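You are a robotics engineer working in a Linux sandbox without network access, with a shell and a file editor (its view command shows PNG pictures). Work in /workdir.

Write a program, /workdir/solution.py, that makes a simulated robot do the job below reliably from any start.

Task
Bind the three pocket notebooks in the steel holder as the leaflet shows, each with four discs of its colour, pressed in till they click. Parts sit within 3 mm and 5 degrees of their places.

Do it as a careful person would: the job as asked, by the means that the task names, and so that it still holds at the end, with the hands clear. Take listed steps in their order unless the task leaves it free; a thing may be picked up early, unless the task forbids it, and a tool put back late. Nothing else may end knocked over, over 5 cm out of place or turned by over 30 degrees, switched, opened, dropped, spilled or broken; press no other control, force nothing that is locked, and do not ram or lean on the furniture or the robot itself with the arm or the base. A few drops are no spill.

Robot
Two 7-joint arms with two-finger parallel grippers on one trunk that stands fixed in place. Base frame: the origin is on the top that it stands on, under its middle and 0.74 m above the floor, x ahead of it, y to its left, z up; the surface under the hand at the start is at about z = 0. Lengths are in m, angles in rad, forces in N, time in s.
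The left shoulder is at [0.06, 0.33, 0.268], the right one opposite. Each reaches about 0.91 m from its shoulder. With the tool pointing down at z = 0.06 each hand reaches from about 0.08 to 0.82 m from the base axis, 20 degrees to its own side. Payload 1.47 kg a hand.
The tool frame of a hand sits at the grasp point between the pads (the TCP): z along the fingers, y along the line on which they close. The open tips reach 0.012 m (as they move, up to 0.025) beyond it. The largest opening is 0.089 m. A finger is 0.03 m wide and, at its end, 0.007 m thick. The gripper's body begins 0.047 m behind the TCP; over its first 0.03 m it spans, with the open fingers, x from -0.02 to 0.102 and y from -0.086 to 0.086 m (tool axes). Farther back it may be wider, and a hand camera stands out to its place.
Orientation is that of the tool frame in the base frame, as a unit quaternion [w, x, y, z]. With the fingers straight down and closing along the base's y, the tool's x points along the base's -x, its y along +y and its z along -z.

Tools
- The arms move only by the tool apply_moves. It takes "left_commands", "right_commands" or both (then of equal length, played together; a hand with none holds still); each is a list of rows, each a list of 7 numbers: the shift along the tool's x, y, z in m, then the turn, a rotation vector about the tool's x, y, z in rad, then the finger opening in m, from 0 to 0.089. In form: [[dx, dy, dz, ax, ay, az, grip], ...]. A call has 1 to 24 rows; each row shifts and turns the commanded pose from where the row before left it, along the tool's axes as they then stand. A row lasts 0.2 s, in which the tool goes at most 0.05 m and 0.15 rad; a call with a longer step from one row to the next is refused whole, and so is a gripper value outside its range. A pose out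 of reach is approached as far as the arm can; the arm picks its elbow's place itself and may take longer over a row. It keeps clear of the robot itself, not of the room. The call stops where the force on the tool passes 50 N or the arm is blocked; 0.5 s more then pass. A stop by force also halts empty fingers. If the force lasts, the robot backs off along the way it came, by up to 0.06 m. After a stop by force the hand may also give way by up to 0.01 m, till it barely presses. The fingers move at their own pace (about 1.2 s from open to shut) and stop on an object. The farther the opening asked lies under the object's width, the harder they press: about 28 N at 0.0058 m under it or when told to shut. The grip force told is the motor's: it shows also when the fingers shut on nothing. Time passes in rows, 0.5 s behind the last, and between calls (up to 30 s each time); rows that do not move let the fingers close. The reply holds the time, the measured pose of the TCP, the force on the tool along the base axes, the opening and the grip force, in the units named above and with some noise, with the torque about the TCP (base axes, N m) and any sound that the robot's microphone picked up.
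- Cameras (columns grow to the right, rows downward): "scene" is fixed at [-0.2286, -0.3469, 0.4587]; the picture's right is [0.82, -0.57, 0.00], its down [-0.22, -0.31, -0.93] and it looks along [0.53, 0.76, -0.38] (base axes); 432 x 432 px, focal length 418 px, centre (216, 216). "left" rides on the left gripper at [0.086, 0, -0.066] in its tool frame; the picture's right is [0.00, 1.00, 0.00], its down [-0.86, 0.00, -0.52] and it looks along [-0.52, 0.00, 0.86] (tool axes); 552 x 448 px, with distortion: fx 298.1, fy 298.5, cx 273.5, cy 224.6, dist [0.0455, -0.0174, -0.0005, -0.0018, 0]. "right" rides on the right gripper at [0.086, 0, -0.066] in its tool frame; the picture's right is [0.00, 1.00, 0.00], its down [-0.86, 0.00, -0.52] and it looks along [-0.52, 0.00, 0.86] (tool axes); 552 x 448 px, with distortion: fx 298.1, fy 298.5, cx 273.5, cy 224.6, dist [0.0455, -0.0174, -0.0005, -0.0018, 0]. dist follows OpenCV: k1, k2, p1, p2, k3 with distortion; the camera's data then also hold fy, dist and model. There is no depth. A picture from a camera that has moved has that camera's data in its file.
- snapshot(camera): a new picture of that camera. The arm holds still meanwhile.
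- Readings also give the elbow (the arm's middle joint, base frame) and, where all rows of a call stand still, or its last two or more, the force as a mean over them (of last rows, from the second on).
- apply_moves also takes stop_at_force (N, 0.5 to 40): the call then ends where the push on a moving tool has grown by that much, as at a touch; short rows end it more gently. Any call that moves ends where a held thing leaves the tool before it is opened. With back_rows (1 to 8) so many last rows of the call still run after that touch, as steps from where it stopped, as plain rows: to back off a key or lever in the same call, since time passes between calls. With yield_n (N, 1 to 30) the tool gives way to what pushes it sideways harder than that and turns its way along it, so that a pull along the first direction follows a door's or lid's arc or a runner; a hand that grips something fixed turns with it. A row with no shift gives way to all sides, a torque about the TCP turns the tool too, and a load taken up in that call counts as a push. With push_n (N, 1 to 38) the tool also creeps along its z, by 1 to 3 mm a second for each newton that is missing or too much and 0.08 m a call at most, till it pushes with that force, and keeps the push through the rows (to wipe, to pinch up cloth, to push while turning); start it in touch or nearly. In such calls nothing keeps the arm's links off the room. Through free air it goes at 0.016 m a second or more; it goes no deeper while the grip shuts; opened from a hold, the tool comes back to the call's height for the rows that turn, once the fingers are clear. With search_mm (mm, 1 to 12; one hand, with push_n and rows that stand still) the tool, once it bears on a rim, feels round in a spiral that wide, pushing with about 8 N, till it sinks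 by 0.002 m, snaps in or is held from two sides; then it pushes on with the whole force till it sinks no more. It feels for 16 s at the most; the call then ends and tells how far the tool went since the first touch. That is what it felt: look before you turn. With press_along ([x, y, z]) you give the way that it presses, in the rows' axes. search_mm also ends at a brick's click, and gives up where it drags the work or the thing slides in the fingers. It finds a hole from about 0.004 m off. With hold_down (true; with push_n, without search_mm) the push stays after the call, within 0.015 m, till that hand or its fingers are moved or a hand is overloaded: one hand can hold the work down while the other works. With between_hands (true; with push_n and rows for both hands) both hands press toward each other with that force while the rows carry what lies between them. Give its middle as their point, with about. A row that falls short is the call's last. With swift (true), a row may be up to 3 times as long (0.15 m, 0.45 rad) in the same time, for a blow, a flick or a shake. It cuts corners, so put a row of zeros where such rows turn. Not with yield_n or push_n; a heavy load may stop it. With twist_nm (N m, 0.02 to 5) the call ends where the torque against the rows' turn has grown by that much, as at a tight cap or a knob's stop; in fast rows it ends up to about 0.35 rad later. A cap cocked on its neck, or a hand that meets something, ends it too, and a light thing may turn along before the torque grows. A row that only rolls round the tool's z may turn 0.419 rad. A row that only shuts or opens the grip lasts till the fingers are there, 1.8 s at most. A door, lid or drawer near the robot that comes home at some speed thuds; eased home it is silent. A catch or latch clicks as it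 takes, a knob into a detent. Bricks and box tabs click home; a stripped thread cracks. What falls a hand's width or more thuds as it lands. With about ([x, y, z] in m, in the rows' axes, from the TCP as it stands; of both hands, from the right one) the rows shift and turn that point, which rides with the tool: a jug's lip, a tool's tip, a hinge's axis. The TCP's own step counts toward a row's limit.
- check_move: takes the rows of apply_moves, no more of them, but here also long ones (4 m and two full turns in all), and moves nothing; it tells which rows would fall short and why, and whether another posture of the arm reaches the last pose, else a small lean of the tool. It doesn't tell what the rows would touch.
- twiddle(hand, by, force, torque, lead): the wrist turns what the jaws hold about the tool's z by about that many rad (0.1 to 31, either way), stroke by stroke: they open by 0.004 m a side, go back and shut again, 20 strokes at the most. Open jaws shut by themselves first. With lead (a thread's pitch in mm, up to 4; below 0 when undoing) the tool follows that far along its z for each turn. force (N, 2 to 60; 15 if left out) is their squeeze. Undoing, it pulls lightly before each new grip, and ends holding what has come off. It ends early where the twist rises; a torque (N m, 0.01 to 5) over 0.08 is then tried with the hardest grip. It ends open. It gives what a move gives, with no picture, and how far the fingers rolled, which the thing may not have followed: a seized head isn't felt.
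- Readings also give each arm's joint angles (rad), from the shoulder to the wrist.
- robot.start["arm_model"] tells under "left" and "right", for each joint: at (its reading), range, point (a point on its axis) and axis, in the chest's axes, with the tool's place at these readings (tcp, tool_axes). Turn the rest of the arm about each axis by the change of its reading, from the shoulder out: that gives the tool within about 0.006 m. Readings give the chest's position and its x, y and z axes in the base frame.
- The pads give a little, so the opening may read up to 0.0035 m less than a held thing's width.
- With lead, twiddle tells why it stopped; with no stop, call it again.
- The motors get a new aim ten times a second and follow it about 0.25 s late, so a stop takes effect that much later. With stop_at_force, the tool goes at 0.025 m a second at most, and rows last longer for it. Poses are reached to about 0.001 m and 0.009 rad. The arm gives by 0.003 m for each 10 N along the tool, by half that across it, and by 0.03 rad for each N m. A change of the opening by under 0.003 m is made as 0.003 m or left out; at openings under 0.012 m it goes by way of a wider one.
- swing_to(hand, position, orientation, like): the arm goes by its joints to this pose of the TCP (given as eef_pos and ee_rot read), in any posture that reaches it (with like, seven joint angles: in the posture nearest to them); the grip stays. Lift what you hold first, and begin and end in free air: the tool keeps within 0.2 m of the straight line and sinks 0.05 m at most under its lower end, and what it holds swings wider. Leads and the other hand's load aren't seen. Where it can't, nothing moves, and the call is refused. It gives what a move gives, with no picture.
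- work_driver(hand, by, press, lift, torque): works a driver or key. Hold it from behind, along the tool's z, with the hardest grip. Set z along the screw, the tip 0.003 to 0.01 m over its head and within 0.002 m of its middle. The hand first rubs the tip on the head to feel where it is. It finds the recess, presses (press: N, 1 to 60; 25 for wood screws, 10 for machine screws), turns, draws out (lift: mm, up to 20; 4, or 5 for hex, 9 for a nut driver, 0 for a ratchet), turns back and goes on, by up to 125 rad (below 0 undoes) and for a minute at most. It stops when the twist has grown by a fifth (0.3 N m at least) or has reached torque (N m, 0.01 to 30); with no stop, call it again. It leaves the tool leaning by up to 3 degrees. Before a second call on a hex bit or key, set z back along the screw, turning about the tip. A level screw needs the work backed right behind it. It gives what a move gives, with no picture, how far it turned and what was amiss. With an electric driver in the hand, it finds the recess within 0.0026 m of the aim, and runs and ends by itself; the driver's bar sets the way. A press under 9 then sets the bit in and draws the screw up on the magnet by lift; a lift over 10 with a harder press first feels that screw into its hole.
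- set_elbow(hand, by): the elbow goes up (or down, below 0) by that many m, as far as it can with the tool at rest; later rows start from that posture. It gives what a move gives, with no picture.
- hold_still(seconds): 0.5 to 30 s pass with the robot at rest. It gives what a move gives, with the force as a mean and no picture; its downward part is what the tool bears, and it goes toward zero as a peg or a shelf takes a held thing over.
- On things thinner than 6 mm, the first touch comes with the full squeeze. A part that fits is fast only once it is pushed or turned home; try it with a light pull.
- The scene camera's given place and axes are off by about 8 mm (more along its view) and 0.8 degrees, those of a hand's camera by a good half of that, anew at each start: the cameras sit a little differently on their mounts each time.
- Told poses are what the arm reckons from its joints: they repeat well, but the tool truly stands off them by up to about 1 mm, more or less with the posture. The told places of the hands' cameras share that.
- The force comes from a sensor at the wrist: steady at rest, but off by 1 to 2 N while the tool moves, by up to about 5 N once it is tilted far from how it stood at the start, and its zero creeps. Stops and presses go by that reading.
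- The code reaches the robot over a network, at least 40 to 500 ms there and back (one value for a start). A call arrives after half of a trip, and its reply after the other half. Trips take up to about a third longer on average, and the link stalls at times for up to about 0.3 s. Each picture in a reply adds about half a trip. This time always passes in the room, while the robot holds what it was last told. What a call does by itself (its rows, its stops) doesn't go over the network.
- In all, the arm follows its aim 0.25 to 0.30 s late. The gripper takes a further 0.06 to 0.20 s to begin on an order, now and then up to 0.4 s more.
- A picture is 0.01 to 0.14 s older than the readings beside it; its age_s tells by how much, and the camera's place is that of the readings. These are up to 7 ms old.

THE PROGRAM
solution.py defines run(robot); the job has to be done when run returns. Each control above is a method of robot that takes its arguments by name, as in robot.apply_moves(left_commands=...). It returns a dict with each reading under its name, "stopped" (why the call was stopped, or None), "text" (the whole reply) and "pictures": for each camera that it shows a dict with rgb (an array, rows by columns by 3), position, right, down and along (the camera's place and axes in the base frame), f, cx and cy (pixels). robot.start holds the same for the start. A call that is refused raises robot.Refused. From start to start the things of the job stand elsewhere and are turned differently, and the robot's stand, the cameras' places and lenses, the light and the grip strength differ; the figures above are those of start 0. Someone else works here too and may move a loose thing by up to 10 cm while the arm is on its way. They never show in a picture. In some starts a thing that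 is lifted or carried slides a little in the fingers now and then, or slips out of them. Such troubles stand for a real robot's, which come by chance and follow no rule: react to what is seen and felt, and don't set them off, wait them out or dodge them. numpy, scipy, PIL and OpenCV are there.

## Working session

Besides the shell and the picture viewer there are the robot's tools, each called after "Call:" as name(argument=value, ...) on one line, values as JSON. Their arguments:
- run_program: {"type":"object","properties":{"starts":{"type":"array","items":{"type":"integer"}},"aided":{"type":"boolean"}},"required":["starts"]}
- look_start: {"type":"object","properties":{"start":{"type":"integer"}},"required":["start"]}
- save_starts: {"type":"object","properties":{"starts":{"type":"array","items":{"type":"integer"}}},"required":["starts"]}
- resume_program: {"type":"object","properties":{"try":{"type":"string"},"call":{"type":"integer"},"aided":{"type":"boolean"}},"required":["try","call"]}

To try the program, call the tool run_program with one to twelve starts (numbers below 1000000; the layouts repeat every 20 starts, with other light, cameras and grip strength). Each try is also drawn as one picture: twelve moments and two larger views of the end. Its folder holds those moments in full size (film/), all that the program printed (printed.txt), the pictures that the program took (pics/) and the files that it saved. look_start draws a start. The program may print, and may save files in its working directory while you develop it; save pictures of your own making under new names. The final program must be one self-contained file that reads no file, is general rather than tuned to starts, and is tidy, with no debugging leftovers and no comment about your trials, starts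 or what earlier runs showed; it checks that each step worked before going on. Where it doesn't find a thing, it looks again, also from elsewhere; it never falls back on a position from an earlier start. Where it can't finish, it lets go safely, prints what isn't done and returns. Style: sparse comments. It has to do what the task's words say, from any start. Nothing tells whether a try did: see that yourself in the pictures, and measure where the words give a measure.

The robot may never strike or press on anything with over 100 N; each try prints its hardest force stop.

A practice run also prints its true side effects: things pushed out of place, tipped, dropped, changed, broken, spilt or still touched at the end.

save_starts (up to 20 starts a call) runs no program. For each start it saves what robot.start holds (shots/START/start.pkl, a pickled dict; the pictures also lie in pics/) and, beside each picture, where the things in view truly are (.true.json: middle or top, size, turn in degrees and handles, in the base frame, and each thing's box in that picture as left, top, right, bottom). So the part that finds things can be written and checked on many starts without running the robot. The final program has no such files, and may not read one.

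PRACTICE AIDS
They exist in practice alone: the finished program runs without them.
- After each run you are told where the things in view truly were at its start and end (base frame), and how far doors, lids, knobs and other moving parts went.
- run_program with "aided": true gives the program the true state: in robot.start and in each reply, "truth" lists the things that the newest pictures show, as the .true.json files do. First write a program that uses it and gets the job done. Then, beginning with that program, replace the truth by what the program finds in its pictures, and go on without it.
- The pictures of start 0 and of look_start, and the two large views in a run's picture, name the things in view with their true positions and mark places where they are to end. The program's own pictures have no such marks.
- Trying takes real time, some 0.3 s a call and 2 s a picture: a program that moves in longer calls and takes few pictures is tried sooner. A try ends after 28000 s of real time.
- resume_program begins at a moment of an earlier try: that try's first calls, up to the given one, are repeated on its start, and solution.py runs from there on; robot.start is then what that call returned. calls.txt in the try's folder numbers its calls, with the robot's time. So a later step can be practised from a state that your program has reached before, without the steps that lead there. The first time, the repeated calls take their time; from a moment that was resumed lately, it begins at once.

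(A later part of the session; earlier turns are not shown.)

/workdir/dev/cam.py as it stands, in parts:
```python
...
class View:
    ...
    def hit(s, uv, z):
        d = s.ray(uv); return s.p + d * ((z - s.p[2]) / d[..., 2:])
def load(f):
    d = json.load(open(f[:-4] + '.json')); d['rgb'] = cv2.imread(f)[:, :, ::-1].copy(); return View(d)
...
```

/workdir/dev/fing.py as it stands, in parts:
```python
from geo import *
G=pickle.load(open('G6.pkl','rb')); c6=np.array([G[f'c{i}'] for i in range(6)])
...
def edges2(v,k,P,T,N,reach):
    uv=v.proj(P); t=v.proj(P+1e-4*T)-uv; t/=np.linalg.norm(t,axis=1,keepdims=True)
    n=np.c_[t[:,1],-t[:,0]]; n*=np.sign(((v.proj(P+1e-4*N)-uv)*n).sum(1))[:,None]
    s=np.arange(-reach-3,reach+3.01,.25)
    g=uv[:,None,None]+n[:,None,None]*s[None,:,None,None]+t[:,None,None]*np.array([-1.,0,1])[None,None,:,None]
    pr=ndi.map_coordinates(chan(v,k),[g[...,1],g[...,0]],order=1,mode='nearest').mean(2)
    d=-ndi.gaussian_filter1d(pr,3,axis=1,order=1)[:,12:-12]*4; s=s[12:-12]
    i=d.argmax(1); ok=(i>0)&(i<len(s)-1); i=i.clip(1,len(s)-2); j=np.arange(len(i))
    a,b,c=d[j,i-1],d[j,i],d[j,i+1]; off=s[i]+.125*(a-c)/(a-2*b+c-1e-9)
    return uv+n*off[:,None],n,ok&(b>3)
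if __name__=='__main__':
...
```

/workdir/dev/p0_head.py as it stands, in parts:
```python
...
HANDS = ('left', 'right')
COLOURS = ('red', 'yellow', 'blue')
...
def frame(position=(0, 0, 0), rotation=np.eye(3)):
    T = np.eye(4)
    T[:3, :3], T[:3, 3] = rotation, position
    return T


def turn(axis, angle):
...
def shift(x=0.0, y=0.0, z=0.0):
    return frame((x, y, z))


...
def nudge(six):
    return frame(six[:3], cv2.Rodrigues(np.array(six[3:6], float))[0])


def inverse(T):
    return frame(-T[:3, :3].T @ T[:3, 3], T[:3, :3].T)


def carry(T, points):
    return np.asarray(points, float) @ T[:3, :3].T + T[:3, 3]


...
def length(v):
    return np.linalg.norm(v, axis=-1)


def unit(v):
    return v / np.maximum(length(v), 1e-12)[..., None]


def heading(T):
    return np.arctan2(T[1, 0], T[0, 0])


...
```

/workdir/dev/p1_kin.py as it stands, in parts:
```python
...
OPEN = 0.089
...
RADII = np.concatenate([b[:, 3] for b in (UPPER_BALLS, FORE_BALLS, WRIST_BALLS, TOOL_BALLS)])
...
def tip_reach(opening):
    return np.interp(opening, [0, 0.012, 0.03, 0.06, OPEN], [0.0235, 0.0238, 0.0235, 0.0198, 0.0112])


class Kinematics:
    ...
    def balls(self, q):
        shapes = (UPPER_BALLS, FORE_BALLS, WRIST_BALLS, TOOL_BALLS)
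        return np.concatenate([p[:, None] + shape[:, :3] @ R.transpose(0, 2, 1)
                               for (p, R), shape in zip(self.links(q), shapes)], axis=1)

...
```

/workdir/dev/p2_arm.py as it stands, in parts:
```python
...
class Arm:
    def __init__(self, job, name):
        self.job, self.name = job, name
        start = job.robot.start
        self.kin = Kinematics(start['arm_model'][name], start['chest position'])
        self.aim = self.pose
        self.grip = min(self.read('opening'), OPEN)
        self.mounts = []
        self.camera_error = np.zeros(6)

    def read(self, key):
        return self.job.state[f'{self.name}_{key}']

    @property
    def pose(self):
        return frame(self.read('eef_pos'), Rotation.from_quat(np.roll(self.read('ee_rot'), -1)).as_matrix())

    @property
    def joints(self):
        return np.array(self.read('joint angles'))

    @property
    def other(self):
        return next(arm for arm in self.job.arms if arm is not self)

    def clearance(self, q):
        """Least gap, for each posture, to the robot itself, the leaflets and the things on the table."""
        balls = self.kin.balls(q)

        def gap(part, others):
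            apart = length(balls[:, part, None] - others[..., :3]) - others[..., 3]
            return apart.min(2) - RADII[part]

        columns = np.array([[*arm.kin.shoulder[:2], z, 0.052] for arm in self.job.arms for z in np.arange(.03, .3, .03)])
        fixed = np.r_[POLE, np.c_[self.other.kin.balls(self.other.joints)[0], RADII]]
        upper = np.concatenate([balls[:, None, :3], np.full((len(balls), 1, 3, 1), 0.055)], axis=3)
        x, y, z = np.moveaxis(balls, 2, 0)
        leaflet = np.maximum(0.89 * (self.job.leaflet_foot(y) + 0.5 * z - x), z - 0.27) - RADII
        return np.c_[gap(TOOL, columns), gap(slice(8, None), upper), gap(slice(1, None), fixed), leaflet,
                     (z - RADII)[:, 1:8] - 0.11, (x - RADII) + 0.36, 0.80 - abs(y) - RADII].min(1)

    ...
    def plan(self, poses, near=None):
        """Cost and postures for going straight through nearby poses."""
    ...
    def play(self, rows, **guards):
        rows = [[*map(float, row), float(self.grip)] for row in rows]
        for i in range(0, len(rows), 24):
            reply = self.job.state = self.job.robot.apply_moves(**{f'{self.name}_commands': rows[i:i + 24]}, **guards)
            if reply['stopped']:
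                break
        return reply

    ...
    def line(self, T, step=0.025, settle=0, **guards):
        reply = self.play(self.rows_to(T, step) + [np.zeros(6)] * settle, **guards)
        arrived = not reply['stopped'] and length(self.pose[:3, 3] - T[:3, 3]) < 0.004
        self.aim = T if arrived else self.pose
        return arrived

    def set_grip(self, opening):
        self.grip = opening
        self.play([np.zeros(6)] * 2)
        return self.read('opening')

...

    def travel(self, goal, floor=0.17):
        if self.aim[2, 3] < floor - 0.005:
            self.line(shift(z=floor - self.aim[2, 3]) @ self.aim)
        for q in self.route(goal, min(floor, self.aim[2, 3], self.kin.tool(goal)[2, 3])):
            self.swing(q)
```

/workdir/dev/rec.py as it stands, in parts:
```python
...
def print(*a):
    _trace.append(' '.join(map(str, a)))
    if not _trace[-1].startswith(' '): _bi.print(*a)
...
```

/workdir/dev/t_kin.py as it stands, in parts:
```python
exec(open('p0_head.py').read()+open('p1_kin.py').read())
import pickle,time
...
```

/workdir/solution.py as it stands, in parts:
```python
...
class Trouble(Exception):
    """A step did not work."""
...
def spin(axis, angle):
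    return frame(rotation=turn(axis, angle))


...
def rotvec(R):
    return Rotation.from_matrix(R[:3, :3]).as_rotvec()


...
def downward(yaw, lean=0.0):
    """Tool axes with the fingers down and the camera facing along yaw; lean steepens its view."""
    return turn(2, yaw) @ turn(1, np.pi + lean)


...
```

```bash
cd /workdir/dev; sed 's/from geo import/from geolin import/; s/G6.pkl/G6lin.pkl/; s/ok&(b>3)/ok\&(b>1.5)/' fing.py > finglin.py; python3 finglin.py | sed -n '8p;$p'
cat > p3_vis.py <<'EOF'
# ---------------------------------------------------------------- shapes of the parts
# A notebook's frame: middle of its punched edge, x across the covers, y along the edge, z up.
# A disc's frame: its middle, y along its axle.

BOOK_HALF = np.array([0.0055, 0.0525])
BOOK_HEIGHT = 0.074
SLOTS = 0.0254 * np.array([-1.5, -0.5, 0.5, 1.5])
RACKED_TOP, HELD_TOP = 0.086, 0.082
DISC_RADIUS, DISC_HALF = 0.014, 0.0025
TRAY_HALF, TRAY_TOP = np.array([0.088, 0.075]), 0.012
TRAY_SEATS = np.array([(0.062 * i, 0.038 * j, 0.026) for i in (-1, 0, 1) for j in (-1.5, -0.5, 0.5, 1.5)])
POCKETS = dict(zip(COLOURS, (-0.065, 0.0, 0.065)))
PLATE_HALF, PLATE_TOP, RIM_TOP = np.array([0.095, 0.077]), 0.0085, 0.038


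def outline(points, tangents, normals):
    return np.stack(np.broadcast_arrays(points, tangents, normals), axis=1).astype(float)


def side(a, b, normal, count):
    return outline(np.linspace(a, b, count), unit(np.subtract(b, a)), normal)


def rectangle(middle, half_x, half_y, along_x, along_y):
    sides = []
    for s in (-1, 1):
        for across, along, half, count in ((X * s * half_x, Y, half_y, along_y), (Y * s * half_y, X, half_x, along_x)):
            reach = along * half * (1 - 1 / (count + 0.5))
            sides.append(side(middle + across - reach, middle + across + reach, unit(across), count))
    return np.concatenate(sides)


def ring(count):
    angle = np.arange(count) * 2 * np.pi / count
    return np.c_[np.cos(angle), np.sin(angle), np.zeros(count)]


def dots(colour):
    return np.concatenate([outline([POCKETS[colour], y, PLATE_TOP] + 0.006 * ring(12), np.cross(Z, ring(12)), ring(12))
                           for y in (-0.068, 0.068)])


RIMS = np.concatenate([shape for x in POCKETS.values() for s in (-1, 1) for shape in (
    rectangle(np.array([x + s * 0.00968, 0, RIM_TOP]), 0.0012, 0.058, 0, 10),
    rectangle(np.array([x, s * 0.0569, RIM_TOP]), 0.005, 0.0012, 4, 0))])
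HOLDER_EDGES = [(RIMS, 'white')] + [(dots(colour), colour) for colour in COLOURS]
PAGE_BLOCKS = np.r_[-BOOK_HALF[1], (SLOTS[:, None] + [-0.0018, 0.0018]).ravel(), BOOK_HALF[1]].reshape(-1, 2)
PAGES = np.concatenate([rectangle(Y * (a + b) / 2, 0.0048, (b - a) / 2, 3, 4) for a, b in PAGE_BLOCKS])


def finger_edges(opening):
    tip, sides = tip_reach(opening), []
    for s in (-1, 1):
        def at(x, y, z):
            return np.array([x, s * (opening / 2 + y), tip - z])
        sides += [side(at(.0164, .0069, .006), at(.0164, .0069, .016), s * Y, 5),
                  side(at(.0083, .0139, .021), at(.0083, .0139, .036), s * Y, 6),
                  side(at(-.0145, 0, .007), at(-.0145, 0, .032), -s * Y, 8),
                  side(at(-.01, 0, 0), at(.01, 0, 0), -s * Y, 6),
                  side(at(.0164, .0035, .0016), at(.0164, .0055, .0016), Z, 4)]
    return np.concatenate(sides)


def disc_edges(eye):
    """The silhouette of a disc's rounded rim, seen from a point in its frame."""
    ray = unit(-eye)
    wide = unit(np.cross(ray, Y) + 1e-6 * X)
    narrow = np.cross(ray, wide)
    squash = max(abs(ray[1]), 0.02)
    flat = np.r_[ring(24) * [squash, 1, 0], ring(14)]
    normals = unit(flat[:, :1] * wide + flat[:, 1:2] * narrow)
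    points = (DISC_RADIUS - DISC_HALF) * unit(normals * [1, 0, 1]) + DISC_HALF * normals
    return outline(points, np.cross(ray, normals), normals)


def box(x, y, z):
    return np.array(list(itertools.product(x, y, z)), float)


# ---------------------------------------------------------------- vision

class View:
    def __init__(self, picture, arm):
        self.arm, self.opening = arm, arm.read('opening')
        axes = np.array([picture['right'], picture['down'], picture['along']], float).T
        self.told = frame(picture['position'], Rotation.from_matrix(axes).as_matrix())
        self.lens = np.array([[picture['f'], 0, picture['cx']], [0, picture.get('fy', picture['f']), picture['cy']],
                              [0, 0, 1.0]])
        self.distortion = np.array(picture.get('dist', np.zeros(5)), float)
        rgb = np.asarray(picture['rgb'], np.float32)
        r, g, b = np.moveaxis((rgb / 255) ** 2.2, 2, 0)
        self.light = {'white': np.minimum(np.minimum(r, g), b), 'dark': -(r + g + b) / 3, 'wood': r - g,
                      'red': r - 1.8 * g, 'yellow': g - 2 * b, 'blue': b - r}
        r, g, b = np.moveaxis(cv2.GaussianBlur(rgb, (0, 0), 0.6), 2, 0)
        top, low = np.maximum(np.maximum(r, g), b) + 12, np.minimum(np.minimum(r, g), b)

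        def ramp(value, start, full):
            return ((value / top - start) / (full - start)).clip(0, 1)

        self.kinds = {'red': ramp(np.minimum(r - 1.6 * g + 0.6 * b, r - b), 0.22, 0.42),
                      'yellow': ramp(np.minimum(2 * g - r - b, r - b), 0.2, 0.36),
                      'blue': ramp(np.minimum(b - g, b - 1.5 * r + 0.3 * g), 0.15, 0.3),
                      'wood': ramp(np.minimum(3 * (r - g) + 20, r - b), 0.08, 0.25),
                      'grey': ramp(np.maximum(2.5 * (g - (r + b) / 2), 0.7 * abs(r - b)), 0.26, 0.14),
                      'pale': np.log(low + 25)}
        self.kinds['vivid'] = sum(self.kinds[colour] for colour in COLOURS)
        self.free = self.unhidden()

    @property
    def camera(self):
        return self.told @ nudge(self.arm.camera_error)

    @property
    def tool(self):
        return self.told @ inverse(self.arm.mount)

    def pixels(self, points):
        x, y = np.moveaxis(points[..., :2] / points[..., 2:].clip(1e-3), -1, 0).clip(-1.3, 1.3)
        k1, k2, p1, p2, k3 = self.distortion
        r = x * x + y * y
        gain = 1 + r * (k1 + r * (k2 + r * k3))
        bent = np.stack([x * gain + 2 * p1 * x * y + p2 * (r + 2 * x * x),
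                         y * gain + 2 * p2 * x * y + p1 * (r + 2 * y * y)], axis=-1)
        return bent * np.diag(self.lens)[:2] + self.lens[:2, 2]

    def project(self, points):
        return self.pixels(carry(inverse(self.camera), points))

    def on_plane(self, pixels, z):
        flat = cv2.undistortPoints(np.array(pixels, float).reshape(-1, 1, 2), self.lens, self.distortion)[:, 0]
        camera = self.camera
        rays = np.c_[flat, np.ones(len(flat))] @ camera[:3, :3].T
        return camera[:3, 3] + rays * (z - camera[2, 3]) / np.minimum(rays[:, 2:], -1e-3)

    def cover(self, mask, pixels, margin=2):
        hull = cv2.convexHull(pixels.round().astype(np.int32))
        cv2.fillConvexPoly(mask, hull, 0)
        cv2.polylines(mask, [hull], True, 0, 2 * margin)

    def unhidden(self):
        mask = np.pad(np.ones(np.subtract(self.light['dark'].shape, 6), np.float32), 3)
        to_camera = inverse(self.arm.mount @ nudge(self.arm.camera_error))
        tip, y = tip_reach(self.opening), self.opening / 2
        shapes = [box((-.0145, .0164), (y, y + .007), (tip, tip - .04)),
                  box((-.008, .0085), (y + .002, y + .014), (tip - .016, tip - .05)),
                  np.r_[box((-.016, .016), (y + .002, y + .02), (tip - .04,)),
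                        box((-.016, .016), (y + .002, y + .052), (-.05,))],
                  box((-.025, .026), (0, .045), (-.052, -.06))]
        for shape, s in itertools.product(shapes, (-1, 1)):
            self.cover(mask, self.pixels(carry(to_camera, shape * [1, s, 1])))
        return mask

    def sample(self, kind, points):
        """The values of a kind at those of the points that are in sight."""
        pixels = self.project(points)
        return look_up(self.kinds[kind], pixels)[look_up(self.free, pixels) > 0.9]

    def share(self, kind, points):
        values = self.sample(kind, points)
        return values.mean() if len(values) else np.nan

    def edges(self, to_camera, shape, channel, reach):
        """Where the picture shows each point of an outline, searched across the outline."""
        here, ahead, outside = (self.pixels(carry(to_camera, shape[:, 0] + 1e-4 * step))
                                for step in (0, shape[:, 1], shape[:, 2]))
        along = unit(ahead - here)
        across = along[:, ::-1] * [1, -1]
        across *= np.sign(((outside - here) * across).sum(1))[:, None]
        steps = np.arange(-reach - 3, reach + 3.01, 0.25)
        grid = here[:, None, None] + across[:, None, None] * steps[:, None, None] + \
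            along[:, None, None] * np.array([[-1.0], [0], [1]])
        slope = -4 * ndimage.gaussian_filter1d(look_up(self.light[channel], grid).mean(2), 3, order=1)[:, 12:-12]
        level = 0.01 - look_up(self.light['dark'], grid).mean((1, 2))
        steps = steps[12:-12]
        peaks = (slope[:, 1:-1] >= slope[:, :-2]) & (slope[:, 1:-1] > slope[:, 2:])
        best = 1 + (peaks * slope[:, 1:-1] * (1 - 0.5 * (steps[1:-1] / reach) ** 2)).argmax(1)
        a, b, c = (slope[np.arange(len(best)), best + k] for k in (-1, 0, 1))
        offset = steps[best] + 0.125 * ((a - c) / np.minimum(a - 2 * b + c, -1e-9)).clip(-1, 1)
        sight = look_up(np.ones_like(self.free) if channel == 'dark' else self.free, here) > 0.9
        return here + across * offset[:, None], across, sight & (b >= np.maximum(a, c)) & (b > 0.04 * level), sight


def look_up(image, pixels):
    return ndimage.map_coordinates(image, [pixels[..., 1], pixels[..., 0]], order=1)


def fit(tracks, spread, reaches=(8, 4, 2)):
    """Fits outlines to pictures. A track is (view, outline, channel, function: unknowns -> frame in the camera).

    Gives the unknowns, the share of the points in sight that lie on an edge, and their number."""
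    spread = np.array(spread, float)
    x = np.zeros(len(spread))
    for reach in reaches:
        found = [view.edges(place(x * spread), shape, channel, reach) for view, shape, channel, place in tracks]

        def errors(x):
            return np.concatenate([((view.pixels(carry(place(x * spread), shape[ok, 0])) - at[ok]) * across[ok]).sum(1)
                                   for (view, shape, _, place), (at, across, ok, _) in zip(tracks, found)])

        def cost(x):
            e = errors(x) / (0.2 * reach)
            return np.r_[np.sign(e) * np.sqrt(np.log1p(e * e)), x]

        x = least_squares(cost, x, max_nfev=15, xtol=1e-4, ftol=1e-4).x
    good = (abs(errors(x)) < 1.2).sum()
    return x * spread, good / max(sum(sight.sum() for *_, sight in found), 1), good


def refine(views, pose, shapes, spread, reaches=(8, 4, 2)):
    """Corrects a pose by a shift and turn in its own axes; zeros in spread stay fixed."""
    free = np.eye(6)[np.nonzero(spread)]
    tracks = [(view, shape, channel, lambda x, seen=inverse(view.camera) @ pose: seen @ nudge(x @ free))
              for view in views for shape, channel in shapes]
    x, share, count = fit(tracks, free @ spread, reaches)
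    return pose @ nudge(x @ free), share if count >= 8 else 0.0


def search(view, pattern, yaws, count, apart=0.03):
    """The best level poses of a pattern of (kind, points, weight) in a picture."""
    cell, pad = 0.0025, 56
    xs, ys = np.arange(0.0, 0.56, cell), view.camera[1, 3] + np.arange(-0.36, 0.36, cell)
    layers = []
    for kind, points, weight in pattern:
        pixels = view.project(np.stack(np.meshgrid(xs, ys, points[0, 2], indexing='ij'), -1)[:, :, 0])
        sight = look_up(view.free, pixels) > 0.9
        values = cv2.GaussianBlur(look_up(view.kinds[kind], pixels), (0, 0), 0.7) * weight
        unseen = np.percentile(values[sight], 20) if sight.any() else 0
        layers.append(np.pad(np.where(sight, values, unseen), pad, constant_values=unseen) / len(points))
    best, best_yaw = np.full((len(xs), len(ys)), -np.inf, np.float32), np.zeros((len(xs), len(ys)))
    for yaw in yaws:
        score = np.zeros_like(best)
        for layer, (_, points, _) in zip(layers, pattern):
            for i, j, _ in (pad + points @ turn(2, yaw).T / cell).round().astype(int):
                score += layer[i:i + len(xs), j:j + len(ys)]
        best_yaw[score > best] = yaw
        best = np.maximum(best, score)
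    for _ in range(count):
        i, j = np.unravel_index(best.argmax(), best.shape)
        best[np.hypot(xs[:, None] - xs[i], ys - ys[j]) < apart] = -np.inf
        yield frame((xs[i], ys[j], 0), turn(2, best_yaw[i, j]))


LEVEL = np.array([0.01, 0.01, 0, 0, 0, 0.1])
HALF_TURN = np.radians(np.arange(-90, 90, 4))


def find_holder(view):
    pattern = [(colour, box([x], (-0.068, 0.068), [PLATE_TOP]), 0.5) for colour, x in POCKETS.items()]
    pattern += [('grey', box((-.088, -.04, -.025, .025, .04, .088), np.linspace(-.07, .07, 5), [PLATE_TOP]), 2)]
    found = [refine([view], pose, HOLDER_EDGES, LEVEL, (5, 3, 2))
             for pose in search(view, pattern, np.r_[HALF_TURN, HALF_TURN + np.pi], 3, 0.01)]
    pose, share = max(found, key=lambda f: f[1])
    whole = len(view.sample('grey', carry(pose, RIMS[:, 0]))) / len(RIMS)
    return pose, share * whole


def find_tray(view):
    middle = Z * TRAY_TOP
    pattern = [('wood', rectangle(middle, *(TRAY_HALF - 0.005), 8, 8)[:, 0], 1),
               ('wood', rectangle(middle, *(TRAY_HALF + 0.007), 8, 8)[:, 0], -1),
               ('wood', box((-0.031, 0.031), np.linspace(-0.06, 0.06, 5), [TRAY_TOP]), 0.3),
               ('vivid', TRAY_SEATS + 0.005 * Z, 0.3)]
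    shapes = [(rectangle(middle, *TRAY_HALF, 14, 14), 'wood')]
    found = []
    for pose in search(view, pattern, HALF_TURN, 2, 0.08):
        pose, _ = refine([view], pose, shapes, LEVEL, (6, 3))
        score = sum(weight * view.sample(kind, carry(pose, points)).sum() / len(points)
                    for kind, points, weight in pattern[:3])
        found.append((pose, score / 1.3))
    return max(found, key=lambda f: f[1])


def seat_colours(view, tray):
    """For each seat of the tray in sight, the colour of the disc that stands in it, or None."""
    crown = np.array([[0, 0, .011], [.005, 0, .009], [-.005, 0, .009], [0, 0, .006]])
    seen = {}
    for i, seat in enumerate(TRAY_SEATS):
        shares = [view.share(colour, carry(tray, seat + crown)) for colour in COLOURS]
        if np.isfinite(shares[0]):
            seen[i] = COLOURS[np.argmax(shares)] if max(shares) > 0.45 else None
    return seen


def cover_colours(view, book):
    eye = carry(inverse(book), view.camera[:3, 3])
    if abs(unit(eye)[0]) < 0.08:
        return np.zeros(3)
    face = carry(book, box([np.sign(eye[0]) * BOOK_HALF[0]], (-.035, -.022, .022, .035), (-.018, -.026, -.034)))
    return np.nan_to_num([view.share(colour, face) for colour in COLOURS])


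def find_books(view, top):
    along = np.linspace(-0.047, 0.047, 12)
    pattern = [('pale', box((-0.002, 0.002), along, [top]), 1),
               ('pale', np.r_[box((-0.009, 0.009), along, [top]), box([0], (-.06, -.057, .057, .06), [top])], -1)]
    found = []
    for pose in search(view, pattern, HALF_TURN, 8, 0.04):
        tries = [refine([view], pose @ shift(0, y, top), [(PAGES, 'white')], LEVEL, (5, 3, 2)) for y in (0, -.006, .006)]
        pose, share = max(tries, key=lambda f: f[1])
        share *= len(view.sample('pale', carry(pose, PAGES[:, 0]))) / len(PAGES)
        if share > 0.72:
            found.append((pose, share))
    return found


EOF
python3 - <<'EOF'
s=open('p2_arm.py').read()
s=s.replace('''    def clearance(self, q):''','''    @property
    def mount(self):
        mean = np.mean(self.mounts, axis=0)
        u, _, v = np.linalg.svd(mean[:3, :3])
        return frame(mean[:3, 3], u @ v)

    def look(self):
        picture = self.job.robot.snapshot(camera=self.name)['pictures'][self.name]
        axes = np.array([picture['right'], picture['down'], picture['along']], float).T
        self.mounts.append(inverse(self.pose) @ frame(picture['position'], axes))
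        return View(picture, self)

    def clearance(self, q):''')
open('p2_arm.py','w').write(s)
EOF
cat > off.py <<'EOF'
import os,glob,json,pickle,time,sys
D=os.path.dirname(os.path.abspath(__file__))+'/'
exec(''.join(open(f).read() for f in sorted(glob.glob(D+'p[0-9]_*.py'))))
np.set_printoptions(precision=4,suppress=True,linewidth=190)
def dbg(*a): print('   ',*a)
class FakeArm:
    mount=Arm.mount
    def __init__(s,n): s.name=n; s.mounts=[]; s.camera_error=np.zeros(6)
    def read(s,k): return s.st[f'{s.name}_{k}']
    pose=Arm.pose
def load_run(d):
    """views of a run, in order, with .n (call), .rgb, .st (last reading), .truth"""
    log=pickle.load(open(d+'/log.pkl','rb')); arms={h:FakeArm(h) for h in HANDS}; st=log[0][2]; out=[]
    files=sorted((f for f in glob.glob(d+'/pics/*.png') if '/000_' not in f),key=lambda f:int(os.path.basename(f).split('_')[0]))
    for n,(name,k,r) in enumerate(log):
        if isinstance(r,dict) and 'clock' in r: st=r
        if name=='snapshot':
            f=files.pop(0)
            if k['camera']=='scene': continue
            a=arms[k['camera']]; a.st=st; p=dict(r['pictures'][k['camera']]); p['rgb']=cv2.imread(f)[:,:,::-1].copy()
            a.mounts.append(inverse(a.pose)@frame(p['position'],np.array([p['right'],p['down'],p['along']]).T))
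            v=View(p,a); v.rgb=p['rgb']; v.n=n; v.st=st; v.file=f; v.truth=r.get('truth'); out.append(v)
    return out,arms,log
def draw(v,items,sc=2,mask=True):
    im=cv2.resize(v.rgb[:,:,::-1],None,fx=sc,fy=sc,interpolation=cv2.INTER_CUBIC)
    if mask:
        c,_=cv2.findContours(cv2.resize(v.free,None,fx=sc,fy=sc).round().astype(np.uint8),cv2.RETR_LIST,cv2.CHAIN_APPROX_SIMPLE); cv2.drawContours(im,c,-1,(255,0,255),1)
    for P in items:
        for u in v.project(P): cv2.circle(im,tuple(int(x) for x in ((u+.5)*sc-.5).round()),1,(0,255,0),-1)
    return im
EOF
cat > t_vis.py <<'EOF'
from off import *
for d in sorted(glob.glob('../runs/00[56]_*')):
    V,arms,log=load_run(d)
    if not V: continue
    t=time.time()
    for h,a in arms.items():
        vs=[v for v in V if v.arm is a]; M=a.mount
        x,sh,n=fit([(v,finger_edges(v.opening),'dark',lambda x:inverse(M@nudge(x))) for v in vs],[.005,.005,.008,.006,.006,.006],(40,25,12,6,3,2))
        a.camera_error=x
        for v in vs: v.free=v.unhidden()
    T={tuple(x['centre']):x for v in V for x in v.truth}
    H=[find_holder(v) for v in V]; Tr=[find_tray(v) for v in V]; B=[find_books(v,RACKED_TOP) for v in V]
    h=max(H,key=lambda f:f[1])[0]; i=np.argmax([f[1] for f in Tr]); tr=Tr[i][0]
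    ds=np.array([c for c,x in T.items() if x['name']=='binding disc']); bs=np.array([c for c,x in T.items() if x['name']=='pocket notebook'])
    print(d[12:],'f%.2f'%sh,'H',h[:2,3],'%.3f'%heading(h),np.round([f[1] for f in H],2),'T',np.round([f[1] for f in Tr],2),'err %.1f'%(1000*length(ds[:,None]-carry(tr,TRAY_SEATS)).min(1).max()),''.join((c or '-')[0] for c in seat_colours(V[i],tr).values()),
      ' | '.join(' '.join('%.0f/%.2f/%s'%(1000*length(bs[:,:2]-p[:2,3]).min(),s,'-' if cover_colours(v,p).max()<.4 else 'ryb'[cover_colours(v,p).argmax()]) for p,s in b) for v,b in zip(V,B)),'%.1fs'%(time.time()-t))
EOF
python3 t_vis.py
```

```text
813 0.0987456272915264 {'x1': 16.25, 't1': 6.95, 'x2': 8.32, 't2': 13.87, 'x5': -14.4, 't5': -0.04, 'z4': 1.23, 'a89': 9.47, 'a60': 18.22, 'a30': 21.99, 'a12': 22.25}
[-0.0039  0.4916 -1.0052 -0.5282  1.6281  0.571 ] [-0.0957  0.0489 -1.1077 -0.4346  0.7053  0.1782] [2.9783 3.5528 6.7417 3.1083 5.0652 4.4101]
start0 f0.85 H [0.2367 0.3248] -0.002 [0.2  0.86 0.92] T [0.88 0.61 0.99] err 2.1 rybryrbybbry  | 0/1.00/r 0/1.00/y |  1.7s
start19 f0.83 H [0.2867 0.3252] -0.000 [0.14 0.87 0.88] T [0.74 0.53 0.95] err 2.3 rybryrbybbry  | 0/1.00/y |  1.6s
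start1 f1.00 H [0.3355 0.3749] -0.001 [0.13 0.86 0.89] T [0.76 0.52 1.  ] err 3.1 rybryrbybbry  | 2/0.99/- 1/1.00/- 2/1.00/- |  1.5s
start10 f0.91 H [0.337  0.2752] 0.000 [0.11 0.86 0.94] T [0.97 0.58 0.96] err 2.5 rybryrbybbry  | 0/1.00/- 1/1.00/- 1/1.00/- |  1.5s
start11 f0.66 H [0.3351 0.3257] 0.006 [0.09 0.9  0.88] T [0.91 0.57 1.  ] err 3.0 r-bryrbybbry  | 2/1.00/r 2/1.00/- 3/1.00/b |  1.5s
start12 f0.96 H [0.2886 0.2765] -0.004 [0.14 0.86 0.93] T [0.62 0.54 0.68] err 2.8 yrbybbry  | 2/1.00/r 2/1.00/y |  1.6s
start13 f0.95 H [0.3366 0.325 ] -0.001 [0.12 0.88 0.88] T [0.76 0.62 1.  ] err 2.2 rybryrbybbry  | 1/1.00/- 1/1.00/- 1/1.00/- |  1.5s
start14 f0.84 H [0.2863 0.3247] 0.000 [0.18 0.88 0.9 ] T [0.98 0.54 0.96] err 3.0 rybryrbybbry  | 1/1.00/b 1/1.00/r 1/1.00/- |  1.6s
start16 f0.98 H [0.3358 0.2754] -0.000 [0.18 0.88 0.94] T [0.99 0.65 0.95] err 3.0 rybryrbybbry  | 1/1.00/r 1/1.00/y |  1.6s
start2 f0.98 H [0.3359 0.3258] -0.001 [0.12 0.88 0.89] T [0.81 0.62 0.98] err 3.0 rybryrbybbry  | 2/1.00/r 2/1.00/y 1/0.96/b |  1.6s
start4 f0.95 H [ 0.2869 -0.0259] -0.006 [0.91 0.04 0.87] T [0.9  0.44 0.56] err 2.8 rybyrbybbry  |  | 2/1.00/- 2/1.00/r 2/1.00/b 1.6s
start7 f0.93 H [0.3369 0.3255] 0.002 [0.08 0.88 0.9 ] T [0.4  0.49 0.97] err 1.3 rybryrbybbry  | 1/1.00/- 1/1.00/b 0/1.00/y |  1.7s
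start9 f0.72 H [0.2866 0.3754] 0.001 [0.1  0.89 0.88] T [0.55 0.47 0.76] err 1.8 r-rbybbry  | 0/0.99/y |  1.7s
```

```bash
cd /workdir/dev; python3 - <<'EOF'
from off import *
ims=[]
for d,i in(('006_start1',1),('006_start13',1),('006_start4',2),('006_start9',2)):
    V,arms,log=load_run('../runs/'+d); v=V[i]
    for p,s in find_books(v,RACKED_TOP):
        eye = carry(inverse(p), v.camera[:3, 3])
        face = carry(p, box([np.sign(eye[0]) * BOOK_HALF[0]], (-.022, .022), (-.018, -.034)))
        print(d,unit(eye)[0].round(2),[v.rgb[int(b),int(a)].tolist() for a,b in v.project(face).round()])
    ims.append(draw(v,[],2,False)[:520,260:900])
cv2.imwrite('../tmp/a.png',np.vstack([np.hstack(ims[:2]),np.hstack(ims[2:])]))
EOF
```

```text
006_start1 -0.19 [[140, 110, 46], [121, 92, 33], [134, 103, 42], [114, 88, 30]]
006_start1 0.01 [[133, 103, 97], [140, 110, 106], [155, 135, 137], [126, 109, 109]]
006_start1 0.21 [[79, 72, 90], [82, 74, 87], [82, 74, 87], [77, 68, 79]]
006_start13 -0.09 [[100, 78, 27], [101, 78, 30], [97, 74, 26], [97, 75, 30]]
006_start13 0.11 [[131, 75, 53], [112, 59, 38], [110, 61, 39], [104, 55, 35]]
006_start13 0.3 [[77, 82, 116], [76, 80, 112], [70, 75, 104], [73, 75, 102]]
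006_start4 0.02 [[172, 137, 81], [172, 137, 81], [195, 165, 115], [204, 177, 128]]
006_start4 0.22 [[222, 102, 60], [215, 99, 60], [206, 83, 51], [201, 90, 55]]
006_start4 0.4 [[81, 77, 95], [82, 80, 102], [58, 70, 104], [66, 78, 114]]
```

View /workdir/tmp/a.png

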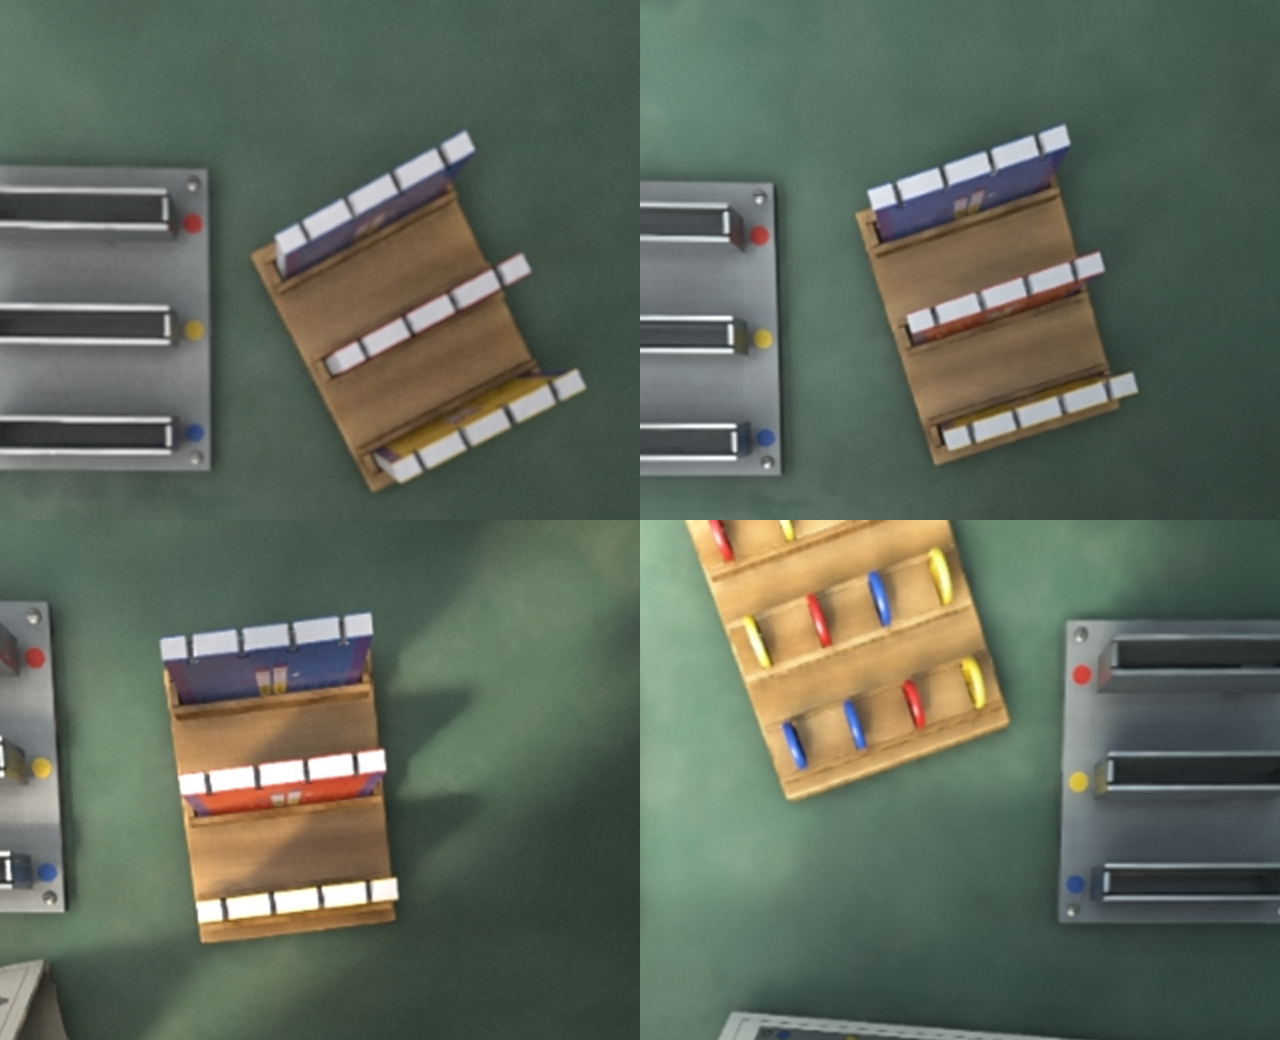

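```bash
cd /workdir/dev; python3 - <<'EOF'
from off import *
for d in('006_start4','005_start0'):
    V,arms,log=load_run('../runs/'+d); v=V[1]; cv2.imwrite(f'../tmp/{d}.png',v.rgb[:,:,::-1])
    ys=np.arange(.4,.85,.02); print([(round(float(y),2),v.rgb[int(b),min(int(a),551)].tolist()) for y,(a,b) in zip(ys,v.project(box([.3],ys,[0])))][7:16])
from cam import load
print(load('../shots/0/pics/000_left.png').hit([(505,303),(273,303)],0))
s=open('p1_kin.py').read()
s=s.replace("[0.0235, 0.0238, 0.0235, 0.0198, 0.0112]","[0.0232, 0.0235, 0.0232, 0.0195, 0.0107]")
open('p1_kin.py','w').write(s)
s=open('p3_vis.py').read()
s=s.replace("side(at(.0164, .0069, .006), at(.0164, .0069, .016)","side(at(.01625, .00695, .006), at(.01625, .00695, .016)").replace("at(.0164, .0035, .0016), at(.0164, .0055, .0016)","at(.01625, .0035, .0012), at(.01625, .0055, .0012)").replace("at(-.0145, 0,","at(-.0144, 0,")
s=s.replace('''def find_holder(view):''','''def calibrate(arm, views, holder=None):
    """Finds how the camera truly sits, from the open fingers and, if given, from the holder."""
    mount = arm.mount
    if holder is None:
        shape = finger_edges(views[0].opening)
        steps = np.arange(-0.0105, 0.011, 0.0015)
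        shifts = box(steps, steps, 2 * steps)
        inside, outside = (carry(inverse(mount), shape[:, 0] + s * 0.0012 * shape[:, 2]) - shifts[:, None] for s in (-1, 1))
        contrast = sum((look_up(view.kinds['pale'], view.pixels(outside)) -
                        look_up(view.kinds['pale'], view.pixels(inside))).clip(-0.3, 0.3).mean(1) for view in views)
        arm.camera_error = np.r_[shifts[contrast.argmax()], 0, 0, 0]
    guess = arm.camera_error * [1, 1, 1, 0, 0, 0]
    tracks = [(view, finger_edges(view.opening), 'dark', lambda x: inverse(mount @ nudge(guess + x[:6]))) for view in views]
    if holder is not None:
        tracks += [(view, shape, channel, lambda x, told=view.told:
                    inverse(told @ nudge(guess + x[:6])) @ holder @ shift(*x[6:8]) @ spin(2, x[8]))
                   for view in views for shape, channel in HOLDER_EDGES]
    x, share, _ = fit(tracks, [.005, .005, .008, .004, .004, .004, .01, .01, .05], (8, 5, 3, 2))
    arm.camera_error = guess + x[:6]
    for view in views:
        view.free = view.unhidden()
    return (None if holder is None else holder @ shift(*x[6:8]) @ spin(2, x[8])), share


def find_holder(view):''')
s=s.replace('''    if abs(unit(eye)[0]) < 0.08:
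        return np.zeros(3)
''','''    if abs(unit(eye)[0]) < 0.15:
        return np.zeros(3)
''')
open('p3_vis.py','w').write(s)
s=open('p2_arm.py').read()
s=s.replace("self.other.kin.balls(self.other.joints)[0]","self.other.kin.balls(self.other.expected)[0]")
s=s.replace("(x - RADII) + 0.36, 0.80 - abs(y) - RADII].min(1)","x - RADII + 0.36,\n                     self.job.room[1] - y - RADII, y - RADII - self.job.room[0]].min(1)")
s=s.replace('''        self.camera_error = np.zeros(6)
''','''        self.camera_error = np.zeros(6)
        self.calibrated = False
        self.rest = None
        self.stays = True
''')
s=s.replace('''    @property
    def mount(self):''','''    @property
    def expected(self):
        """The posture that the other arm has to reckon with."""
        return self.joints if self.stays else self.rest

    @property
    def mount(self):''')
s=s.replace('''    def travel(self, goal, floor=0.17):
''','''    def park(self):
        if length(self.pose[:3, 3] - self.kin.tool(self.rest)[:3, 3]) > 0.01:
            stays, self.other.stays = self.other.stays, True
            try:
                self.travel(self.rest)
            finally:
                self.other.stays = stays

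    def travel(self, goal, floor=0.17):
        if not self.other.stays:
            self.other.park()
''')
open('p2_arm.py','w').write(s)
EOF
cat > p4_job.py <<'EOF'
# ---------------------------------------------------------------- the job

BOOK_GAP, DISC_GAP = 0.034, 0.018
BOOK_FLOOR, DISC_FLOOR = 0.185, 0.16
DISC_SEATED = 0.0065


def raised(T, z):
    return shift(z=z - T[2, 3]) @ T


def facing(pose, reference):
    """The pose, or its half turn, whichever is turned more like the reference."""
    return pose if pose[:3, 0] @ reference[:3, 0] >= 0 else pose @ spin(2, np.pi)


class Job:
    def __init__(self, robot):
        self.robot, self.state = robot, robot.start
        self.arms = [Arm(self, name) for name in HANDS]
        hands = [arm.pose[1, 3] for arm in self.arms]
        self.room = [min(-0.5, min(hands) - 0.2), max(0.5, max(hands) + 0.2)]
        self.middle = np.mean(hands)
        self.holder = self.tray = None
        self.racked = {}
        self.seats = {}
        self.standing = {}

    def leaflet_foot(self, y):
        foot = np.full(np.shape(y), 0.41 if self.holder is None else self.holder[0, 3] + 0.11)
        for pose, size in [(self.tray, 0.105)] + [(book, 0.04) for book in self.racked.values()]:
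            if pose is not None:
                foot = np.maximum(foot, pose[0, 3] + size - (abs(y - pose[1, 3]) - 0.1).clip(0))
        return foot

    def look_at(self, point, distance, arms=None, slant=0.1, dislike=lambda yaw: 0):
        """A picture with the point in the part of the view that the fingers leave free."""
        options = []
        for arm, yaw, extra in itertools.product(arms or self.arms, np.arange(16) * np.pi / 8, (0, 0.2, -0.2)):
            axes = downward(yaw, 0.3 - slant - extra)
            eye = point + distance * turn(2, yaw) @ turn(1, -slant - extra) @ Z
            cost, q = arm.plan([frame(eye - axes @ arm.mount[:3, 3], axes)], arm.joints)
            if np.isfinite(cost):
                options.append((cost + 2 * abs(extra) + dislike(yaw), arm, q[0]))
        for _, arm, q in sorted(options, key=lambda o: o[0])[:6]:
            try:
                arm.travel(q)
            except Trouble as e:
                dbg('look_at', e)
                continue
            arm.set_grip(OPEN)
            return arm.look()
        raise Trouble('no camera gets there')

    def survey(self):
        for arm in self.arms:
            picture = self.robot.start['pictures'][arm.name]
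            view = arm.look()
            dbg('fingers', calibrate(arm, [view])[1], arm.camera_error)
        views = []

        def scan(places, find):
            for i in range(len(views) + len(places)):
                if i == len(views):
                    x, y = places.pop(0)
                    views.append(self.look_at(np.array([x, np.clip(y, self.room[0] + .1, self.room[1] - .1), 0]), 0.4))
                found = find(views[i])
                if found is not None:
                    return found
            raise Trouble('not found')

        def above(limit, find):
            def f(view):
                pose, score = find(view)
                dbg(find.__name__, pose[:2, 3], score)
                return pose if score > limit else None
            return f

        self.holder = scan([(0.29, self.middle + y) for y in (0.08, -0.15, 0.3, -0.35)], above(0.6, find_holder))
        x, y = self.holder[:2, 3]
        self.room = [min(self.room[0], y - 0.52), max(self.room[1], y + 0.52)]
        for arm in self.arms:
            out = np.sign(arm.kin.shoulder[1])
            options = [arm.plan([frame(arm.kin.shoulder + turn(2, out * a) @ [0.3, 0, 0.06], downward(out * a + np.pi))])
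                       for a in np.arange(0, 1.5, 0.1)]
            arm.rest = min(enumerate(options), key=lambda o: o[1][0] - 0.05 * o[0])[1][1][0]
        for arm in self.arms:
            arm.stays = False
        self.tray = scan([(x - 0.04, y - 0.22), (x - 0.12, y - 0.2), (x, y - 0.35), (x, y + 0.25)], above(0.8, find_tray))
        view = self.look_at(self.tray[:3, 3], 0.27)
        self.tray = above(0, find_tray)(view)
        self.seats = seat_colours(view, self.tray)
        dbg(self.seats)

        def three(view):
            books = find_books(view, RACKED_TOP)
            dbg('books', [(b[:2, 3], s) for b, s in books])
            return [book for book, _ in books] if len(books) == 3 else None

        books = scan([(x - 0.04, y + 0.22), (x - 0.12, y + 0.2), (x, y + 0.35), (x, y - 0.25)], three)
        view = self.look_at(np.mean(books, axis=0)[:3, 3] - 0.02 * Z, 0.26, slant=0.55,
                            dislike=lambda yaw: 4 * np.sin(yaw - heading(books[0])) ** 2)
        votes = np.array([cover_colours(view, book) for book in books])
        order = max(itertools.permutations(range(3)), key=lambda p: votes[list(p), range(3)].sum())
        dbg(votes[list(order)].ravel())
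        self.racked = {colour: facing(books[i], self.holder) for colour, i in zip(COLOURS, order)}

    def prepare(self, arm):
        if arm.calibrated:
            return
        middle = self.holder[:3, 3] + 0.02 * Z
        views = [self.look_at(middle, 0.25, [arm])]
        first = heading(views[0].tool) + np.pi
        views.append(self.look_at(middle, 0.25, [arm], dislike=lambda yaw: 2 * max(np.cos(yaw - first) + 0.2, 0)))
        for view in views:
            self.hide(view, self.standing.values())
        self.holder, share = calibrate(arm, views, self.holder)
        dbg('calibrated', arm.name, share, arm.camera_error, self.holder[:3, 3], heading(self.holder))
        arm.calibrated = True

    def hide(self, view, books):
        for book in books:
            view.cover(view.free, view.project(carry(book, box(*np.outer(BOOK_HALF, (-1, 1)), (0, -BOOK_HEIGHT)))), 4)

    def pocket(self, colour):
        return self.holder @ shift(POCKETS[colour], 0, HELD_TOP)

    def stand_book(self, colour):
        book, options = self.racked[colour], []
        for arm, side, lean in itertools.product(self.arms, (1, -1), np.arange(-4, 5) * 0.2):
            grasp = frame((0, 0, -0.014 + 0.005 * abs(lean)), downward(side * np.pi / 2, lean)) @ shift(z=-0.006)
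            plans = [arm.plan([raised(T, BOOK_FLOOR), T]) for T in (book @ grasp, self.pocket(colour) @ grasp)]
            cost = plans[0][0] + plans[1][0]
            if np.isfinite(cost):
                options.append((cost + 1.5 * abs(lean) + 0.1 * length(plans[0][1][0] - plans[1][1][0]), side, lean, arm, grasp, plans))
        cost, side, lean, arm, grasp, plans = min(options, key=lambda o: o[0])
        dbg('book', colour, arm.name, cost, side, lean)
        self.prepare(arm)
        arm.travel(plans[0][1][0], BOOK_FLOOR)
        arm.grip = BOOK_GAP
        arm.line(shift(z=0.048) @ book @ grasp, settle=2)
        seen, share = refine([arm.look()], book, [(PAGES, 'white')], LEVEL, (12, 6, 3, 2))
        dbg('racked', (inverse(book) @ seen)[:3, 3], heading(seen) - heading(book), share, seen[:3, 3])
        arm.line(seen @ grasp, 0.005, stop_at_force=8)
        arm.set_grip(0)
        held = inverse(arm.pose) @ seen
        arm.travel(plans[1][1][0], BOOK_FLOOR)
        arm.line(shift(z=0.04) @ self.pocket(colour) @ inverse(held), settle=2)
        view = arm.look()
        seen, share = refine([view], view.tool @ held, [(PAGES, 'white')], [.001, .005, .005, .05, 0, 0], (10, 5, 2))
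        d = inverse(view.tool @ held) @ seen
        dbg('in hand', d[:3, 3], rotvec(d), share)
        self.hide(view, [seen, *self.standing.values()])
        holder, share = refine([view], self.holder, HOLDER_EDGES, LEVEL / 5, (4, 2))
        dbg('holder', holder[:3, 3], heading(holder), share)
        goal = holder @ shift(POCKETS[colour], 0, HELD_TOP) @ inverse(held)
        arm.line(shift(z=0.034) @ goal)
        arm.line(shift(z=0.003) @ goal, 0.003, stop_at_force=8)
        arm.line(shift(z=-0.005) @ goal, 0.0006, stop_at_force=3)
        dbg('top at', (arm.pose @ held)[:3, 3])
        arm.set_grip(BOOK_GAP)
        arm.line(shift(z=0.048) @ goal, settle=2)
        seen, share = refine([arm.look()], self.pocket(colour), [(PAGES, 'white')], [.002, .002, .005, .03, 0, .03], (10, 5, 2))
        d = inverse(self.pocket(colour)) @ seen
        dbg('standing', d[:3, 3], rotvec(d), share)
        self.standing[colour] = self.pocket(colour)
        del self.racked[colour]

    def fit_disc(self, colour, slot):
        options = []
        goal = self.standing[colour] @ shift(0, SLOTS[slot], DISC_SEATED)
        for arm in self.arms:
            def ways(pose, leans):
                found = []
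                for side, lean in itertools.product((0, np.pi), leans):
                    axes = frame(rotation=downward(side, lean))
                    T = pose @ axes @ shift(z=-0.0225)
                    cost, q = arm.plan([raised(T, DISC_FLOOR), T])
                    if np.isfinite(cost):
                        found.append((cost + 2 * abs(lean), axes, lean, q[0]))
                return found
            places = ways(goal, (0, .2, -.2, .4, -.4, .6, -.6))
            for seat in [i for i, c in self.seats.items() if c == colour] if places else []:
                for pick, place in itertools.product(ways(self.tray @ frame(TRAY_SEATS[seat]), (0, .15, -.15, .3, -.3)), places):
                    options.append((pick[0] + place[0] + 0.1 * length(pick[3] - place[3]) + 0.05 * length(pick[3] - arm.joints), arm, seat, pick, place))
        cost, arm, seat, pick, place = min(options, key=lambda o: o[0])
        dbg('disc', colour, slot, arm.name, seat, cost, pick[2], place[2])
        self.prepare(arm)
        disc = self.tray @ frame(TRAY_SEATS[seat])
        depth = tip_reach(0.005) - min(0.002, 0.005 - 0.0165 * abs(np.sin(pick[2])))
        grasp = pick[1] @ shift(z=-depth)
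        arm.travel(pick[3], DISC_FLOOR)
        arm.grip = DISC_GAP
        arm.line(shift(z=0.04) @ disc @ grasp, settle=2)
        view = arm.look()
        seen, share = refine([view], disc, [(disc_edges(carry(inverse(disc), view.camera[:3, 3])), colour)], [.005, .005, 0, .1, 0, 0], (12, 6, 3, 2))
        d = inverse(disc) @ seen
        dbg('seat', d[:3, 3], rotvec(d), share, seen[:3, 3])
        disc = frame(seen[:3, 3], disc[:3, :3])
        arm.line(shift(z=0.022) @ disc @ grasp)
        arm.line(disc @ grasp, 0.004, stop_at_force=8)
        arm.set_grip(0)
        held = carry(inverse(arm.pose), disc[:3, 3]) * [1, 0, 1]
        arm.travel(place[3], DISC_FLOOR)
        arm.line(shift(z=0.026) @ goal @ place[1] @ frame(-held), settle=2)
        view = arm.look()
        disc = view.tool @ frame(held)
        seen, share = refine([view], disc, [(disc_edges(carry(inverse(disc), view.camera[:3, 3])), colour)], [.002, .002, .002, 0, 0, 0], (8, 4, 2))
        dbg('in hand', held, (inverse(disc) @ seen)[:3, 3], share)
        book, share = refine([view], self.standing[colour], [(PAGES, 'white')], LEVEL / 4, (6, 3, 2))
        d = inverse(self.standing[colour]) @ book
        dbg('book', d[:3, 3], rotvec(d), share)
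        goal = book @ shift(0, SLOTS[slot], DISC_SEATED) @ place[1] @ frame(-held)
        arm.line(shift(z=0.015) @ goal)
        arm.line(shift(z=0.009) @ goal, settle=2)
        if slot < 2:
            for z in np.arange(0.0078, -0.012, -0.0012):
                ok = arm.line(shift(z=z) @ goal, settle=2); arm.aim = shift(z=z) @ goal
                dbg('press', round(z, 4), carry(inverse(book) @ arm.pose, held) - [0, SLOTS[slot], 0], arm.read('force'))
                if abs(arm.read('force')[2]) > 28 or 'click' in self.state['text']:
                    break
        elif slot == 2:
            arm.line(shift(z=-0.008) @ goal, 0.001, stop_at_force=20)
        else:
            arm.play([np.zeros(6)] * 8, push_n=20); arm.aim = arm.pose
        dbg('pressed', carry(inverse(book) @ arm.pose, held) - [0, SLOTS[slot], 0], arm.read('force'))
        arm.line(shift(z=0.0005) @ arm.pose)
        arm.set_grip(DISC_GAP)
        arm.line(shift(z=0.035) @ goal, settle=2)
        view = arm.look()
        disc = book @ shift(0, SLOTS[slot], DISC_SEATED)
        seen, share = refine([view], disc, [(disc_edges(carry(inverse(disc), view.camera[:3, 3])), colour)], [0, .002, .005, .1, 0, 0], (8, 4, 2))
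        d = inverse(disc) @ seen
        dbg('after', d[:3, 3], rotvec(d), share)


def run(robot):
    job = Job(robot)
    job.survey()
    for colour in COLOURS:
        job.stand_book(colour)
    for colour in COLOURS[:2]:
        for slot in range(4):
            job.fit_disc(colour, slot)
    for arm in job.arms:
        arm.park()
EOF
cat > mk.sh <<'EOF'
#!/bin/bash
cd /workdir/dev; cat p[0-9]_*.py "$@" rec.py > ../solution.py; python3 -c "import ast;ast.parse(open('../solution.py').read())"
EOF
chmod +x mk.sh; ./mk.sh
```

```text
[(0.54, [44, 55, 47]), (0.56, [39, 50, 42]), (0.58, [33, 43, 34]), (0.6, [55, 56, 51]), (0.62, [92, 97, 89]), (0.64, [97, 100, 90]), (0.66, [102, 103, 94]), (0.68, [101, 103, 93]), (0.7, [106, 112, 103])]
[(0.54, [100, 86, 71]), (0.56, [53, 46, 36]), (0.58, [67, 56, 44]), (0.6, [105, 94, 72]), (0.62, [52, 69, 64]), (0.64, [62, 82, 77]), (0.66, [73, 92, 89]), (0.68, [73, 95, 89]), (0.7, [71, 95, 90])]
[[0.7065 0.9541 0.    ]
 [0.7104 0.5195 0.    ]]
```

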